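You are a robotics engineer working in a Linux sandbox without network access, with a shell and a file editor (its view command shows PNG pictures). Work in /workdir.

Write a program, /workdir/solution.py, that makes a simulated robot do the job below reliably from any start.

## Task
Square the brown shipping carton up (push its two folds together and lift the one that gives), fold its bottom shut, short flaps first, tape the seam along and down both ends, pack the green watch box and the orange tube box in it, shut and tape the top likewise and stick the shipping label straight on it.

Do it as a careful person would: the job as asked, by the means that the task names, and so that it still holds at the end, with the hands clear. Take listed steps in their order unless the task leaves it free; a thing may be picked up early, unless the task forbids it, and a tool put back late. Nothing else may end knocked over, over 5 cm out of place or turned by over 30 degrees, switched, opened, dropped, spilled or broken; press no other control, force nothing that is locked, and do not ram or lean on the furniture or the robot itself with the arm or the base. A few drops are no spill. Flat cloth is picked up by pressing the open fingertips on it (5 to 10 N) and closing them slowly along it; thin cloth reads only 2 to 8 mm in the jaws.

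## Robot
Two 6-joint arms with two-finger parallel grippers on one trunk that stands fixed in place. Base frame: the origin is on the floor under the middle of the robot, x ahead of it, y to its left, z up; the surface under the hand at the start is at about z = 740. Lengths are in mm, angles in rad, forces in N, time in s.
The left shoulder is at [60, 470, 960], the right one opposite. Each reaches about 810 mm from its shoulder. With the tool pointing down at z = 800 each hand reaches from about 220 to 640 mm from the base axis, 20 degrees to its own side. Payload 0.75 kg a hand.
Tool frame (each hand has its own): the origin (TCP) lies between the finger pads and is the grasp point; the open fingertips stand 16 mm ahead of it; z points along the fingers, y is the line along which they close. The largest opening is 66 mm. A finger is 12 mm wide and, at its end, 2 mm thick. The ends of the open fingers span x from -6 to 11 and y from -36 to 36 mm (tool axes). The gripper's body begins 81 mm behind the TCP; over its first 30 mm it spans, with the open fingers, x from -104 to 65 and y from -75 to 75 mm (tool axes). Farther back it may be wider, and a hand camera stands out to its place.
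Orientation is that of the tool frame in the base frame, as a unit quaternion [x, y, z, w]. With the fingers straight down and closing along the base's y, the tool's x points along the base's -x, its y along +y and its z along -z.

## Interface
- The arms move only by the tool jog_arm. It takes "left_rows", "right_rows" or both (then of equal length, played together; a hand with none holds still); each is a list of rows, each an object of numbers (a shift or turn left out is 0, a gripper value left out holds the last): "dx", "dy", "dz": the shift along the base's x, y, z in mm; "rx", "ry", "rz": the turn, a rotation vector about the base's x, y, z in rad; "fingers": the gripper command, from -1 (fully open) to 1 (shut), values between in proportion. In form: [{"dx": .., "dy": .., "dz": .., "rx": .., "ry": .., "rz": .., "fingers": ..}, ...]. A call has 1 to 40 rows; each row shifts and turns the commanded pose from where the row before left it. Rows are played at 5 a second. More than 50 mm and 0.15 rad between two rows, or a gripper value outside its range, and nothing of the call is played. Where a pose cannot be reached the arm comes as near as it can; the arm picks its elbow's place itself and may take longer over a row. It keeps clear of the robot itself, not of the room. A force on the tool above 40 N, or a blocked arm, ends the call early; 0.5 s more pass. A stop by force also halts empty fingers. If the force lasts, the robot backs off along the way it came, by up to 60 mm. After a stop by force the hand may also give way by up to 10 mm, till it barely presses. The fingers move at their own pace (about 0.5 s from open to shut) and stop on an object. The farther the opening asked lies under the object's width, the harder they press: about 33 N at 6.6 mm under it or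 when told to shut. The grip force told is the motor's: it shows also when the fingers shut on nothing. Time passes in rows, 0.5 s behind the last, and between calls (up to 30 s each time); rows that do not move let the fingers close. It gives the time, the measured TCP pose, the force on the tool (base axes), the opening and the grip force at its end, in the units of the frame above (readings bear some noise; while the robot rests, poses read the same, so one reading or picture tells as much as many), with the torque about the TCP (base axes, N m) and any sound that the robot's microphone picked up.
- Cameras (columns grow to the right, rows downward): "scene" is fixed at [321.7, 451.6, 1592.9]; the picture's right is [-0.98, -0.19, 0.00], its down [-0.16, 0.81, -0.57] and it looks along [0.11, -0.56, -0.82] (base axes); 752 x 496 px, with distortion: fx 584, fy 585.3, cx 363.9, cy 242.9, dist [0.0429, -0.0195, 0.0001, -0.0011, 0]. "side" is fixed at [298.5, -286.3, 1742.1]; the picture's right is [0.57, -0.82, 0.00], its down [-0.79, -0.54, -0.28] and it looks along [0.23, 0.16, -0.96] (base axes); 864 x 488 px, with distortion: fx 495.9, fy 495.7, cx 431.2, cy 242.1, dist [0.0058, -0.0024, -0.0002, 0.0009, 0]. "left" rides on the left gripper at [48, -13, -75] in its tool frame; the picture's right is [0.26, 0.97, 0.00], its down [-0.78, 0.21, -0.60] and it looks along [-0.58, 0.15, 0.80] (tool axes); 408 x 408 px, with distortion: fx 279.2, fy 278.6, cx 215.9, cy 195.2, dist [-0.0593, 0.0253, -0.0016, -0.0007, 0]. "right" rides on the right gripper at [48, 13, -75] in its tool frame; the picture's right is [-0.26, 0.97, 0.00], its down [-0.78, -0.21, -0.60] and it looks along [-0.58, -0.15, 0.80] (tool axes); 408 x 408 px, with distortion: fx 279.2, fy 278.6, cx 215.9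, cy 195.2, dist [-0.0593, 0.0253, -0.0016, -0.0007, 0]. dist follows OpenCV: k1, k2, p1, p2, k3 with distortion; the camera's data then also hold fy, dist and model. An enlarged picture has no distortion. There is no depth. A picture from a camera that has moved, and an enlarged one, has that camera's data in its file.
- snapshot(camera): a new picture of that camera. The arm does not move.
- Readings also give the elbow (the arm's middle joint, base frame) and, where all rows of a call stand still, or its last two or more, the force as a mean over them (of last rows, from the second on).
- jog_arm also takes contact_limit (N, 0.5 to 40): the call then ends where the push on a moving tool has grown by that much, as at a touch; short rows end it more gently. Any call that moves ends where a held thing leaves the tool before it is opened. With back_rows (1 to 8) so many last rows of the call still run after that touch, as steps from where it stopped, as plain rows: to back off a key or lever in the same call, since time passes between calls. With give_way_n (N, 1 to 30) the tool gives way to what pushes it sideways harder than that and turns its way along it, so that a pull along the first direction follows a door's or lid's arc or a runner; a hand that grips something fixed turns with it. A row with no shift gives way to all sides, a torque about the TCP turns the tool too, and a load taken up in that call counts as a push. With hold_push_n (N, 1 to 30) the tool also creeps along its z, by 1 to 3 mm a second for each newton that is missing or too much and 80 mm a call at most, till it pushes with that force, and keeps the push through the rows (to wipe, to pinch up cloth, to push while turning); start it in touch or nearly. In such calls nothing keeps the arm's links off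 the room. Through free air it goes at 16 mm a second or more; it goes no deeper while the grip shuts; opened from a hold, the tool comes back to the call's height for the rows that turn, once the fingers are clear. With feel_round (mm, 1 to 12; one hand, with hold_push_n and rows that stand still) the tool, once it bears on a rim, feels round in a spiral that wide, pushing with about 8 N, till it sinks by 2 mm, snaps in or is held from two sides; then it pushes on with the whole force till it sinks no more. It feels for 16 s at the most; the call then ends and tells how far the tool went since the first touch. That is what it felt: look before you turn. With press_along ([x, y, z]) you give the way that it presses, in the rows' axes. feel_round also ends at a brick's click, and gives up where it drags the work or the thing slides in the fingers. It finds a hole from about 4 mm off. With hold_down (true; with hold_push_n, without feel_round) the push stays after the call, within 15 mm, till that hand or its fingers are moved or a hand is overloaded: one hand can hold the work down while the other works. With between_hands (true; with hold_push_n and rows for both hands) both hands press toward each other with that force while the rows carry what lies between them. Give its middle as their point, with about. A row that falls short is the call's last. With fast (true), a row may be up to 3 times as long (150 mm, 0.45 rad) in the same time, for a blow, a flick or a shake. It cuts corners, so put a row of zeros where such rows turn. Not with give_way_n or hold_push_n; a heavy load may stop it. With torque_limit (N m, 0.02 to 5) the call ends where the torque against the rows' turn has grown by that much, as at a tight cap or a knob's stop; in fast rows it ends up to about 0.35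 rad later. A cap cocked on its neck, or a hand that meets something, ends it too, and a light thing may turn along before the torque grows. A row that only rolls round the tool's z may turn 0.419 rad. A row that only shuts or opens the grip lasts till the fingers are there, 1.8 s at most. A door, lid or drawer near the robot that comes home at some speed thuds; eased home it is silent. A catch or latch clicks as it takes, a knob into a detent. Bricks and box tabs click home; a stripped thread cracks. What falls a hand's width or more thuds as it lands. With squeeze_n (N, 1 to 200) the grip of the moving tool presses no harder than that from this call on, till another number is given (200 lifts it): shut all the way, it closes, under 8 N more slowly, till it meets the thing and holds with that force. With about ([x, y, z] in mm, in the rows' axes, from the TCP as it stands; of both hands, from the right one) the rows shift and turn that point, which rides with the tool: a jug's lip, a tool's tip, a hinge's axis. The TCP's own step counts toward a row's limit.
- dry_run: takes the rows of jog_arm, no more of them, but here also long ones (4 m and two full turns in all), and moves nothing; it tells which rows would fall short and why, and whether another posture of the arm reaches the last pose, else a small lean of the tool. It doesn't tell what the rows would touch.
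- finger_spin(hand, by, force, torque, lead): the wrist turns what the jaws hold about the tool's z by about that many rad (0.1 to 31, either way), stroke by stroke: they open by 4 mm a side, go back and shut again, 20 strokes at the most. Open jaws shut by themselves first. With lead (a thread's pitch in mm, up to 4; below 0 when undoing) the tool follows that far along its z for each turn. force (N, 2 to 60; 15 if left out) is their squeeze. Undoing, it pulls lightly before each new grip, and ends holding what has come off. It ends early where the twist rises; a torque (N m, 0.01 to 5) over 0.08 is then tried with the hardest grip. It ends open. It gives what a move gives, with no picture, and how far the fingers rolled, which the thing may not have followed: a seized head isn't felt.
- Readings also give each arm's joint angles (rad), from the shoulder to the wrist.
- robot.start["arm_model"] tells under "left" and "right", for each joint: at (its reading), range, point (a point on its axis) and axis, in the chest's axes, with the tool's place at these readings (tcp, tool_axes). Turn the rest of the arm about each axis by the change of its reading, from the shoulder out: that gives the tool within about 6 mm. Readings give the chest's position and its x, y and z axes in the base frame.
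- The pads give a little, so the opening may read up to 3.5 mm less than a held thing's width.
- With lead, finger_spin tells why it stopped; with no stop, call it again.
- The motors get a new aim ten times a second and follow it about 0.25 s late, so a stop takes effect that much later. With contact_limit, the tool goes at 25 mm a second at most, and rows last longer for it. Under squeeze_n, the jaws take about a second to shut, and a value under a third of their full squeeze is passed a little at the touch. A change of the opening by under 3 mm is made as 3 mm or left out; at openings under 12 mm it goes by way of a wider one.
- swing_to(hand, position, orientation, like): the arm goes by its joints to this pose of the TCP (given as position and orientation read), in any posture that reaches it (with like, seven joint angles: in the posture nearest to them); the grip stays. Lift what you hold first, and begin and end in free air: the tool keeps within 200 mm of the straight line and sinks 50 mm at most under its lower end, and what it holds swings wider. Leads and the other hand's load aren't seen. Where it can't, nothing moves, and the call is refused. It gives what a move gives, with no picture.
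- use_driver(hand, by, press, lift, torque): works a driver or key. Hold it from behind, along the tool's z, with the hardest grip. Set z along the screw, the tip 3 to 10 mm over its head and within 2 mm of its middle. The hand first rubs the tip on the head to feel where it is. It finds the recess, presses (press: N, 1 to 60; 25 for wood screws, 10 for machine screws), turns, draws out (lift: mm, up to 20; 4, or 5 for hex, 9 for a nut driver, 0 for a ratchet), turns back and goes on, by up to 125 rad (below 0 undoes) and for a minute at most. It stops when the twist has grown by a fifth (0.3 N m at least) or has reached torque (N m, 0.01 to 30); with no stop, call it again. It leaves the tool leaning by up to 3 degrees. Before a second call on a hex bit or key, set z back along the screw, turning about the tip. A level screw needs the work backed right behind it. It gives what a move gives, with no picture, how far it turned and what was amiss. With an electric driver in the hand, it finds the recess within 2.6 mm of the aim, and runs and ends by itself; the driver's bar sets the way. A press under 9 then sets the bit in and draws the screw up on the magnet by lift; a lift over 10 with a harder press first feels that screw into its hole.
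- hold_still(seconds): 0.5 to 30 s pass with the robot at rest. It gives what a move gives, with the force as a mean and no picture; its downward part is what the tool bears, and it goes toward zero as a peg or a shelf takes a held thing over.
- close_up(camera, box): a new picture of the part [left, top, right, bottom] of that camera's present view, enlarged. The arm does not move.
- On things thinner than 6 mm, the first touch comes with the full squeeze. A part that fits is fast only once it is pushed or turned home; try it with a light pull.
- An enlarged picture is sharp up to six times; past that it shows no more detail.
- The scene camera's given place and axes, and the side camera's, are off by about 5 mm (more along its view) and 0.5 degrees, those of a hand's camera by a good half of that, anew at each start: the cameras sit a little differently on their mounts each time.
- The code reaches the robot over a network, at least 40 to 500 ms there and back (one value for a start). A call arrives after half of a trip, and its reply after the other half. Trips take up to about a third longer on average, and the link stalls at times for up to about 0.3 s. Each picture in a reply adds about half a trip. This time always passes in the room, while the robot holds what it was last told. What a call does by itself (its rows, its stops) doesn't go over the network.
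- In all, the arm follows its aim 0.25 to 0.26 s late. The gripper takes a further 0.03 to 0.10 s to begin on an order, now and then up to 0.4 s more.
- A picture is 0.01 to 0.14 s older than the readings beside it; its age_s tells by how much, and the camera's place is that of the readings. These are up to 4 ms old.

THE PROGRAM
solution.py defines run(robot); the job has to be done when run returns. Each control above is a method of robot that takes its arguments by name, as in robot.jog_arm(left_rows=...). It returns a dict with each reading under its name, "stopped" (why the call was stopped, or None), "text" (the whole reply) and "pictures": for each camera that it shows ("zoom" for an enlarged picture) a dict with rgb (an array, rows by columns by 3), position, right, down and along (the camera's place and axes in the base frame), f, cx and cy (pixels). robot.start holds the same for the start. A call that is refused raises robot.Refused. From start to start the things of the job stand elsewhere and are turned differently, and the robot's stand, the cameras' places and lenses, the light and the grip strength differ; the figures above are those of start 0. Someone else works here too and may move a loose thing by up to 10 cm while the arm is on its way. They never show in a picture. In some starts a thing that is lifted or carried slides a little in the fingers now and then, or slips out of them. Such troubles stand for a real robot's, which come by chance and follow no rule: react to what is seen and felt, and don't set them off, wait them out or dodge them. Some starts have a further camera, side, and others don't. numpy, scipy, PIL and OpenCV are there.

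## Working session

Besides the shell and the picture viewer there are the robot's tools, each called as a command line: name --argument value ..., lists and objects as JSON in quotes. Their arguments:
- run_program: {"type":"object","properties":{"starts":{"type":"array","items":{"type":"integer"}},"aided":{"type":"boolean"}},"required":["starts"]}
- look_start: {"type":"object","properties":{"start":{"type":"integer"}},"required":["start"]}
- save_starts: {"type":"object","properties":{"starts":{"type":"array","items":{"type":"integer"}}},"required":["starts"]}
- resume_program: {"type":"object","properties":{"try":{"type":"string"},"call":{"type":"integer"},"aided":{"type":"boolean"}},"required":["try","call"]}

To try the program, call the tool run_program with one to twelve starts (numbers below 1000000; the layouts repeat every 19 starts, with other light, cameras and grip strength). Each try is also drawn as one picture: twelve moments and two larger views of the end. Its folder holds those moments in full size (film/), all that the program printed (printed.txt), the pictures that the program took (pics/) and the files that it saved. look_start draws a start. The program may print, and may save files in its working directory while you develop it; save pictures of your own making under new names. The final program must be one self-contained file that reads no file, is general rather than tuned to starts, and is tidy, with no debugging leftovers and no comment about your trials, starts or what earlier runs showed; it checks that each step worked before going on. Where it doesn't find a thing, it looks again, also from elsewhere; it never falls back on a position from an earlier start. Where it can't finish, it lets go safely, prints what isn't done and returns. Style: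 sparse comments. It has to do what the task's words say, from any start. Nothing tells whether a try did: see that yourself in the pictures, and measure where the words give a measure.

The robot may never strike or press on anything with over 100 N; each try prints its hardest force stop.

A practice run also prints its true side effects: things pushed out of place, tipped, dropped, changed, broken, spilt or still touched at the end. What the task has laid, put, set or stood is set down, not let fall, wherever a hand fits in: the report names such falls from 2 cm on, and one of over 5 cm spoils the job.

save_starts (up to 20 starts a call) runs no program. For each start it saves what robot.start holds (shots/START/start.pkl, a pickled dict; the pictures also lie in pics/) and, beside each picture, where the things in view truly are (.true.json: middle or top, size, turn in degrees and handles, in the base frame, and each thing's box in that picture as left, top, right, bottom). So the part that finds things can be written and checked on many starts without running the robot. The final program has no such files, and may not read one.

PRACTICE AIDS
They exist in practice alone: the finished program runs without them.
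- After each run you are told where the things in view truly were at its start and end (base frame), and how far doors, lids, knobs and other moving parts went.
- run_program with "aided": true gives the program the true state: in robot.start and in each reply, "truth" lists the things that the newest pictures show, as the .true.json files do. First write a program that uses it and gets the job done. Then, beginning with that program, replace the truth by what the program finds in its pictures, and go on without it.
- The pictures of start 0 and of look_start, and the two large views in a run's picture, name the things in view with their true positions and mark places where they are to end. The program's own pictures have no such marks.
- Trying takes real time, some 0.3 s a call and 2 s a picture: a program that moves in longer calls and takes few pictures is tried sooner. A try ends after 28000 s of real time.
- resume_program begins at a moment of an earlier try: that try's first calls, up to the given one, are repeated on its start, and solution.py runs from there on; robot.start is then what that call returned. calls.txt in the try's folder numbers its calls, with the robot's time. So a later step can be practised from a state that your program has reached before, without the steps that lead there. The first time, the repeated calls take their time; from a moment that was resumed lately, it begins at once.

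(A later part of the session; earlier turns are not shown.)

View /workdir/v/a.png

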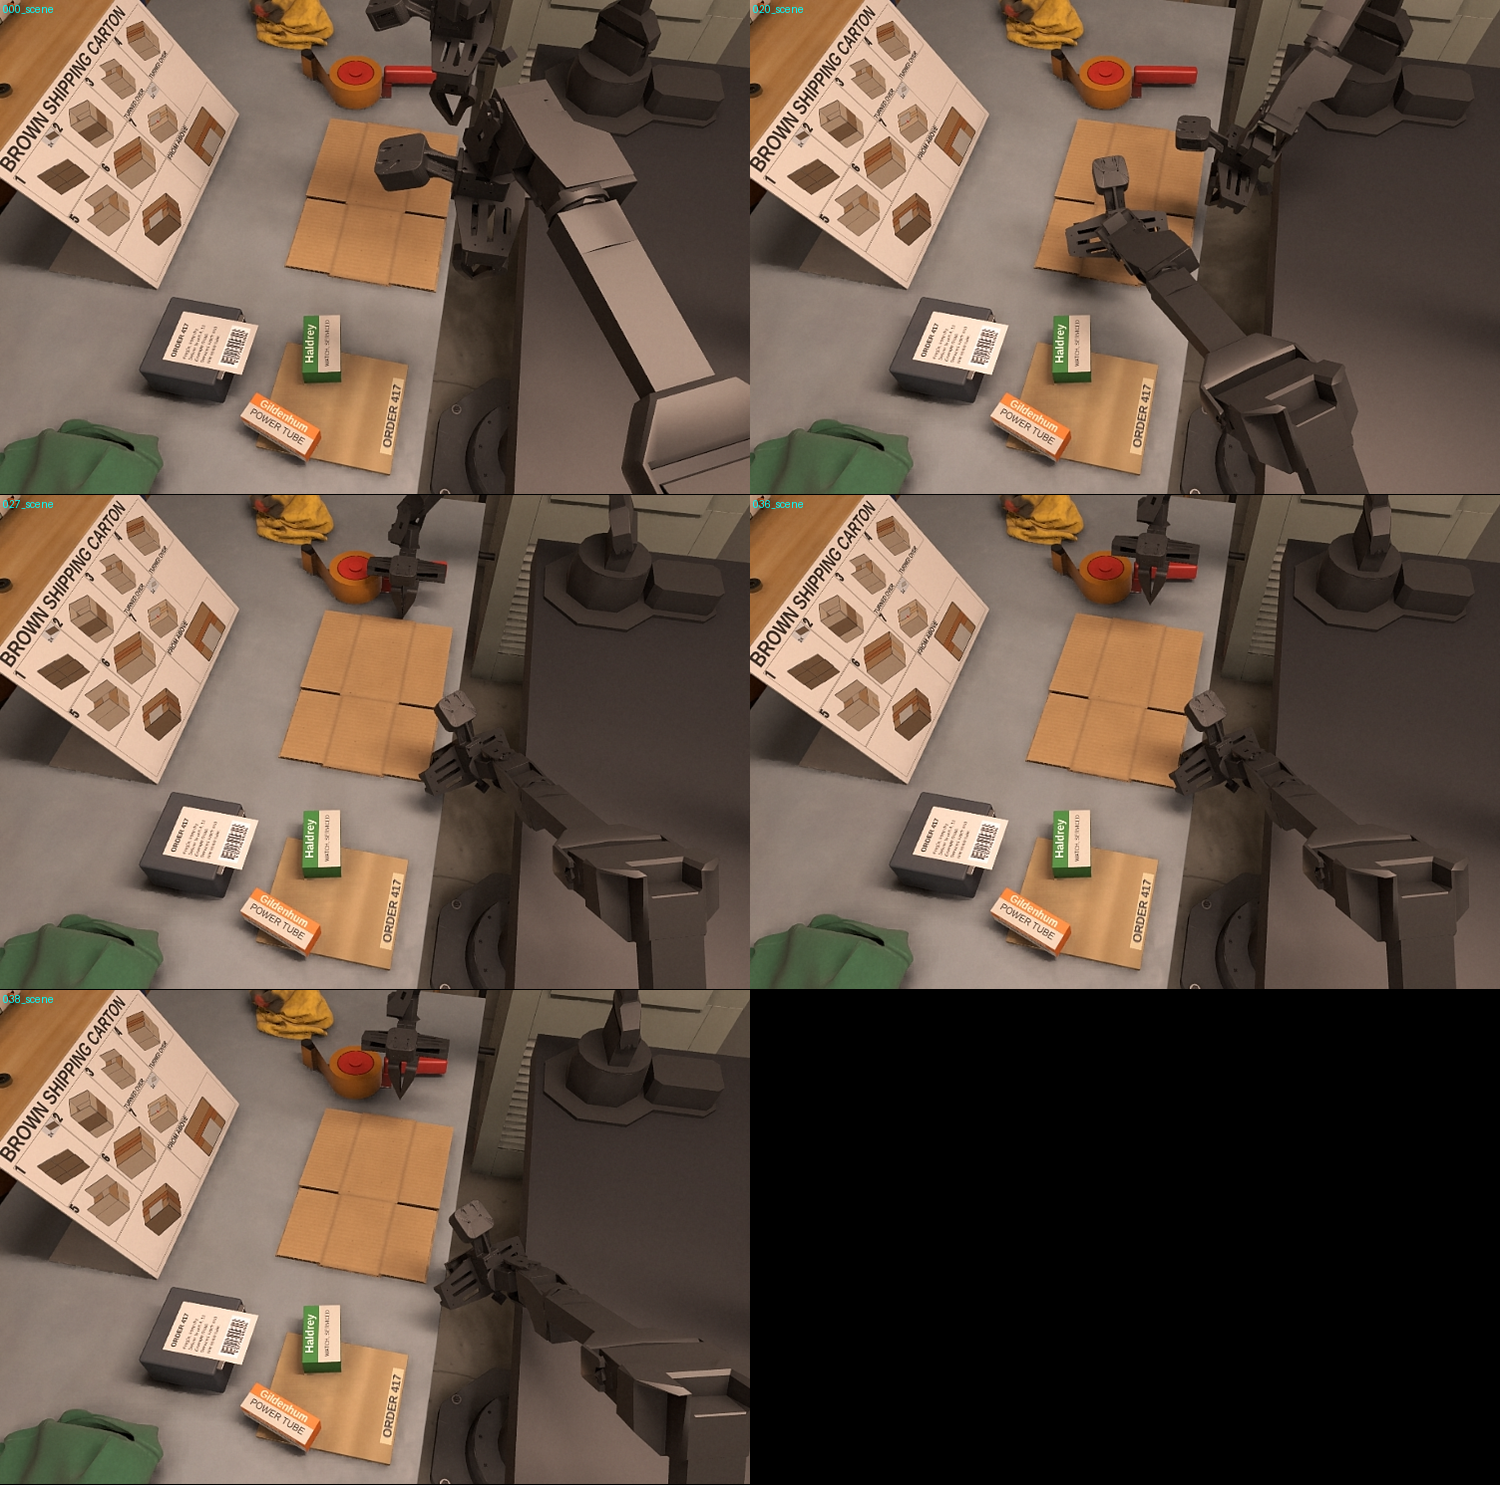

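```bash
cd /workdir; ls; cat src/00_geometry.py src/10_motion.py
```

```text
__pycache__
dev
pics
runs
shots
solution.py
src
start0
v
import math
import numpy as np
import cv2
from scipy.ndimage import map_coordinates
from scipy.optimize import least_squares
from scipy.spatial.transform import Rotation

TABLE = 740.0
X, Y, Z = np.eye(3)
HANDS = ('left', 'right')
OPEN, SHUT = -1.0, 1.0
rad = math.radians


class Trouble(Exception):
    pass


def vec(*a):
    return np.array(a, float)


def norm(v):
    return float(np.linalg.norm(v))


def unit(v):
    return np.asarray(v, float) / norm(v)


def rot(v):
    return cv2.Rodrigues(np.asarray(v, float))[0]


def unrot(R):
    return Rotation.from_matrix(R).as_rotvec()


def rot_y(a):
    c, s = math.cos(a), math.sin(a)
    return np.array([[c, 0, s], [0, 1, 0], [-s, 0, c]])


def rot_z(a):
    c, s = math.cos(a), math.sin(a)
    return np.array([[c, -s, 0], [s, c, 0], [0, 0, 1]])


def wrap(a):
    return (a + math.pi) % (2 * math.pi) - math.pi


def frame(z, y):
    """Tool axes with the fingers along z, closing as nearly along y as they can."""
    z = unit(z)
    y = unit(np.asarray(y, float) - z * np.dot(y, z))
    return np.column_stack([np.cross(y, z), y, z])


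class Camera:
    def __init__(self, pic):
        self.rgb = pic.get('rgb')
        self.pos = np.array(pic['position'], float)
        u, _, v = np.linalg.svd(np.column_stack([pic['right'], pic['down'], pic['along']]))
        self.R = u @ v
        self.K = np.array([[pic['f'], 0, pic['cx']], [0, pic.get('fy', pic['f']), pic['cy']], [0, 0, 1.0]])
        self.dist = np.array(pic.get('dist', np.zeros(5)), float)

    def at(self, pos, R):
        c = Camera.__new__(Camera)
        c.__dict__.update(self.__dict__, pos=pos, R=R)
        return c

    def project(self, P):
        c = (np.asarray(P, float) - self.pos) @ self.R
        z = np.maximum(c[..., 2], 1e-3)
        x, y = np.clip(c[..., 0] / z, -3, 3), np.clip(c[..., 1] / z, -3, 3)
        k1, k2, p1, p2, k3 = self.dist
        r2 = np.minimum(x * x + y * y, 1.5)
        s = 1 + r2 * (k1 + r2 * (k2 + r2 * k3))
        u = x * s + 2 * p1 * x * y + p2 * (r2 + 2 * x * x)
        v = y * s + p1 * (r2 + 2 * y * y) + 2 * p2 * x * y
        return np.stack([u * self.K[0, 0] + self.K[0, 2], v * self.K[1, 1] + self.K[1, 2]], -1)

    def rays(self, uv):
        uv = np.asarray(uv, float)
        n = cv2.undistortPoints(uv.reshape(-1, 1, 2), self.K, self.dist).reshape(-1, 2)
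        d = np.c_[n, np.ones(len(n))] @ self.R.T
        return (d / np.linalg.norm(d, axis=1, keepdims=True)).reshape(uv.shape[:-1] + (3,))

    def on_level(self, uv, z):
        d = self.rays(uv)
        return self.pos + d * ((z - self.pos[2]) / d[..., 2])[..., None]

    def inside(self, uv, margin=0):
        h, w = self.rgb.shape[:2]
        return (uv.min(-1) >= margin) & (uv[..., 0] <= w - 1 - margin) & (uv[..., 1] <= h - 1 - margin)


class Arm:
    """One arm. Poses are true ones: the readings corrected by err, which the cameras find."""
    UPPER, FORE, HAND = vec(59.55, 0, 300), 300.0, 199.8
    LOW = vec(-3.05, -1.81, 0.035, -3.05, -1.83, -3.05)
    HIGH = vec(3.05, 1.22, 3.10, 3.05, 2.19, 3.05)
    STIFF = vec(80, 480, 400, 65, 85, 15) * 1000  # N mm a rad
    FRICTION = vec(1.7, 10.5, 5, 2.7, 3.3, 2) / 1000

    def __init__(self, name, start):
        side = 1 if name == 'left' else -1
        self.name = name
        self.shoulder = np.array(start['chest position']) + vec(60, 470 * side, 0)
        self.sign = vec(-side, 1, 1, -side, 1, -side)
        self.err = np.zeros(17)  # joint offsets, base shift, base tilt, camera shift, camera turn
        self.slack = np.zeros(6)
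        self.tip = np.zeros(3)  # the point of the tool that presses
        self.read(start)
        self.resync()
        self.mount = None
        if name in start.get('pictures', {}):
            cam = Camera(start['pictures'][name])
            p, R = self.chain(self.q)[:2]
            self.mount = R.T @ (cam.pos - p), R.T @ cam.R

    def read(self, reply):
        n = self.name
        q = np.array(reply[n + '_joint angles'])[[0, 1, 3, 4, 5, 6]]
        self.q = self.joints(np.array(reply[n + '_position']), Rotation.from_quat(reply[n + '_orientation']).as_matrix(), q)[0]
        if abs(self.q - q).max() > 0.02:
            self.q = q
        self.force = np.array(reply[n + '_force'])
        self.opening = reply[n + '_opening']

    def resync(self):
        self.bias = np.zeros(6)
        self.aim = self.chain(self.q + self.sag(self.q) + self.FRICTION * self.slack)[:2]
        self.goal_q, self.load = self.q.copy(), np.zeros(3)

    def chain(self, q):
        a = q * self.sign
        R = rot_z(a[0]) @ rot_y(a[1])
        elbow = self.shoulder + R @ self.UPPER
        R = R @ rot_y(a[2])
        wrist = elbow + R[:, 2] * self.FORE
        R = R @ rot_z(a[3]) @ rot_y(a[4]) @ rot_z(a[5])
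        return wrist + R[:, 2] * self.HAND, R, elbow, wrist

    def sag(self, q):
        p, R, elbow, wrist = self.chain(q)
        out = rot_z(q[0] * self.sign[0])[:, 0]
        hand = p + R @ vec(-15, 0, -100) - wrist
        moment = np.cross(hand, -Z) @ unit(wrist - elbow) * self.sign[3]
        return vec(0, -4 - 0.029 * (wrist - self.shoulder) @ out,
                   5.7 - 0.047 * (wrist - elbow) @ out - 0.033 * hand @ out, -0.067 * moment, 0, 0) / 1000

    def jacobian(self, q, tip):
        points = [p + R @ tip for p, R, _, _ in map(self.chain, q + np.vstack([np.zeros(6), 1e-4 * np.eye(6)]))]
        return (np.array(points[1:]) - points[0]).T / 1e-4

    def joints(self, p, R, near):
        """Joint angles for a pose, nearest to near, and the room left to their limits (rad)."""
        d = p - R[:, 2] * self.HAND - self.shoulder
        upper, slant = norm(self.UPPER), math.atan2(self.UPPER[0], self.UPPER[2])
        c = (d @ d - upper ** 2 - self.FORE ** 2) / (2 * upper * self.FORE)
        bend = math.acos(min(1, max(-1, c)))
        a0 = math.atan2(d[1], d[0])
        a1 = math.atan2(math.hypot(d[0], d[1]), d[2]) - slant
        a1 -= math.atan2(self.FORE * math.sin(bend), upper + self.FORE * math.cos(bend))
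        M = (rot_z(a0) @ rot_y(a1 + bend + slant)).T @ R
        both = [self.sign * vec(a0, a1, bend + slant, math.atan2(s * M[1, 2], s * M[0, 2]),
                                s * math.acos(min(1, max(-1, M[2, 2]))), math.atan2(s * M[2, 1], -s * M[2, 0]))
                for s in (1, -1)]
        q = min((near + wrap(q - near) for q in both), key=lambda q: abs(q - near).sum())
        return q, min((q - self.LOW).min(), (self.HIGH - q).min(), 2 * (1 - c))

    def place(self, q, err=None):
        e = self.err if err is None else err
        p, R = self.chain(q + e[:6])[:2]
        B = rot([e[9], e[10], 0])
        return B @ (p - self.shoulder) + self.shoulder + e[6:9], B @ R

    def solve(self, p, R, near=None):
        e = self.err
        B = rot([e[9], e[10], 0]).T
        near = self.goal_q if near is None else near
        q, room = self.joints(B @ (p - self.shoulder - e[6:9]) + self.shoulder, B @ R, near + e[:6])
        q = q - e[:6]
        return q, min(room, (q - self.LOW).min(), (self.HIGH - q).min())

    def camera(self, q, err=None):
        e = self.err if err is None else err
        p, R = self.place(q, e)
        return p + R @ (self.mount[0] + e[11:14]), R @ rot(e[14:17]) @ self.mount[1]

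    @property
    def pose(self):
        return self.place(self.q)

    @property
    def goal(self):
        return self.place(self.goal_q)

    def row(self, q, load):
        """The jog row that brings the joints to q, with their sag and friction made up for."""
        self.slack = np.clip(self.slack + (q - self.goal_q) / 0.002, -1, 1)
        self.bias *= math.exp(-abs(q - self.goal_q).max() / 0.5)
        strain = load @ self.jacobian(q, self.tip) / self.STIFF if load.any() else 0
        p, R = self.chain(q + self.sag(q) + self.FRICTION * self.slack + self.bias + strain)[:2]
        d, r = p - self.aim[0], unrot(R @ self.aim[1].T)
        k = min(1, 49 / max(norm(d), 1), 0.147 / max(norm(r), 0.01))
        self.aim = self.aim[0] + k * d, rot(k * r) @ self.aim[1]
        self.goal_q, self.load = q, load
        return dict(zip(('dx', 'dy', 'dz', 'rx', 'ry', 'rz'), map(float, k * np.r_[d, r])))


class Rig:
    def __init__(self, robot):
        self.robot = robot
        self.arms = {h: Arm(h, robot.start) for h in HANDS}
        self.left, self.right = self.arms['left'], self.arms['right']
        self.fixed = {n: Camera(p) for n, p in robot.start.get('pictures', {}).items() if n not in HANDS}
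        self.fixed_err = {n: np.zeros(6) for n in self.fixed}

    def heard(self, reply):
        if 'left_position' in reply:
            for arm in self.arms.values():
                arm.read(reply)
        return reply

    def play(self, joints, grips=None, loads=None, ramp=3, **options):
        """joints: arm -> joint angles row by row; grips: arm -> gripper value; loads: arm -> force to press with."""
        n = max(map(len, joints.values()))
        share = np.minimum(1, np.arange(1, n + 1) / min(n, ramp))[:, None]
        loads = {arm: arm.load + share * ((loads or {}).get(arm, arm.load) - arm.load) for arm in joints}
        for first in range(0, n, 40):
            rows = {}
            for arm, qs in joints.items():
                grip = np.broadcast_to((grips or {}).get(arm, np.nan), n)
                rows[arm.name + '_rows'] = [
                    dict(arm.row(qs[min(i, len(qs) - 1)], loads[arm][i]), **({} if np.isnan(grip[i]) else {'fingers': float(grip[i])}))
                    for i in range(first, min(n, first + 40))]
            reply = self.heard(self.robot.jog_arm(**rows, **options))
            why = reply['stopped'] or ('out of reach' if 'out of reach' in reply['text'] else None)
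            if why:
                for arm in self.arms.values():
                    if arm in joints or 'now the measured' in why:
                        arm.resync()
                return why
        return None

    def move(self, ways, grips=None, step=30, turn=0.1, rest=0, **options):
        """ways: arm -> poses (p, R), joined by straight lines; the arms' lists run in step."""
        at = {arm: arm.goal for arm in ways}
        joints = {arm: [arm.goal_q] for arm in ways}
        for i in range(max(map(len, ways.values()))):
            legs = {}
            for arm, way in ways.items():
                p, R = (old if new is None else new for old, new in zip(at[arm], way[min(i, len(way) - 1)]))
                legs[arm] = at[arm], p - at[arm][0], unrot(R @ at[arm][1].T)
                at[arm] = np.asarray(p, float), R
            n = max(math.ceil(max(norm(d) / step, norm(r) / turn, 0.01) - 1e-6) for _, d, r in legs.values())
            for arm, ((p, R), d, r) in legs.items():
                for t in np.arange(1, n + 1) / n:
                    q, room = arm.solve(p + t * d, rot(t * r) @ R, joints[arm][-1])
                    if room < 0:
                        raise Trouble('the %s hand cannot reach %s' % (arm.name, np.round(p + t * d)))
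                    joints[arm].append(q)
        return self.play({arm: qs[1:] + qs[-1:] * rest for arm, qs in joints.items()}, grips, **options)

    def go(self, arm, p=None, R=None, grip=None, **options):
        return self.move({arm: [(p, R)]}, None if grip is None else {arm: grip}, **options)

    def shift(self, arm, d, **options):
        return self.go(arm, arm.goal[0] + d, **options)

    def sweep(self, ways, grips=None):
        """ways: arm -> joint angles, joined by straight lines in joint space."""
        joints = {}
        for arm, way in ways.items():
            joints[arm], q0 = [], arm.goal_q
            for q1 in way:
                fine = [arm.chain(q0 + (q1 - q0) * t)[:2] for t in np.linspace(0, 1, 9)]
                n = max(max(norm(b[0] - a[0]) / 38, norm(unrot(b[1] @ a[1].T)) / 0.125) for a, b in zip(fine, fine[1:]))
                n = max(1, math.ceil(max(8 * n, abs(q1 - q0).max() / 0.2)))
                joints[arm] += [q0 + (q1 - q0) * t for t in np.arange(1, n + 1) / n]
                q0 = q1
        return self.play(joints, grips)

    def settle(self, *arms, within=1.2, tries=3):
        """In free air: close in on the goal."""
        for _ in range(tries):
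            off = [a for a in arms if norm(a.pose[0] - a.goal[0]) > within]
            if not off:
                break
            goals = {a: [a.goal_q] for a in off}
            for a in off:
                aimed = a.joints(*a.aim, a.q)[0]
                a.bias = aimed - a.q - a.sag(a.q) - a.FRICTION * a.slack
                a.goal_q = a.q.copy()
            self.play(goals)

    def look(self, name):
        """A picture, with its camera at the true place."""
        cam = Camera(self.heard(self.robot.snapshot(camera=name))['pictures'][name])
        if name in HANDS:
            arm = self.arms[name]
            R = cam.R @ arm.mount[1].T
            cam.q = arm.joints(cam.pos - R @ arm.mount[0], R, arm.q)[0]
            return cam.at(*arm.camera(cam.q))
        self.fixed[name] = cam
        return self.corrected(name, cam)

    def corrected(self, name, cam, err=None):
        e = self.fixed_err[name] if err is None else err
        return cam.at(cam.pos + e[:3], rot(e[3:]) @ cam.R)

    def zoom(self, name, P, half):
        """An enlarged picture from a fixed camera of half mm around P."""
        cam = self.corrected(name, self.fixed[name])
        h, w = cam.rgb.shape[:2]
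        s = min(half * cam.K[0, 0] / norm(P - cam.pos), h / 2)
        u, v = np.clip(cam.project(P), s, (w - s, h - s))
        box = [int(u - s), int(v - s), int(u + s), int(v + s)]
        return self.corrected(name, Camera(self.heard(self.robot.close_up(camera=name, box=box))['pictures']['zoom']))
```

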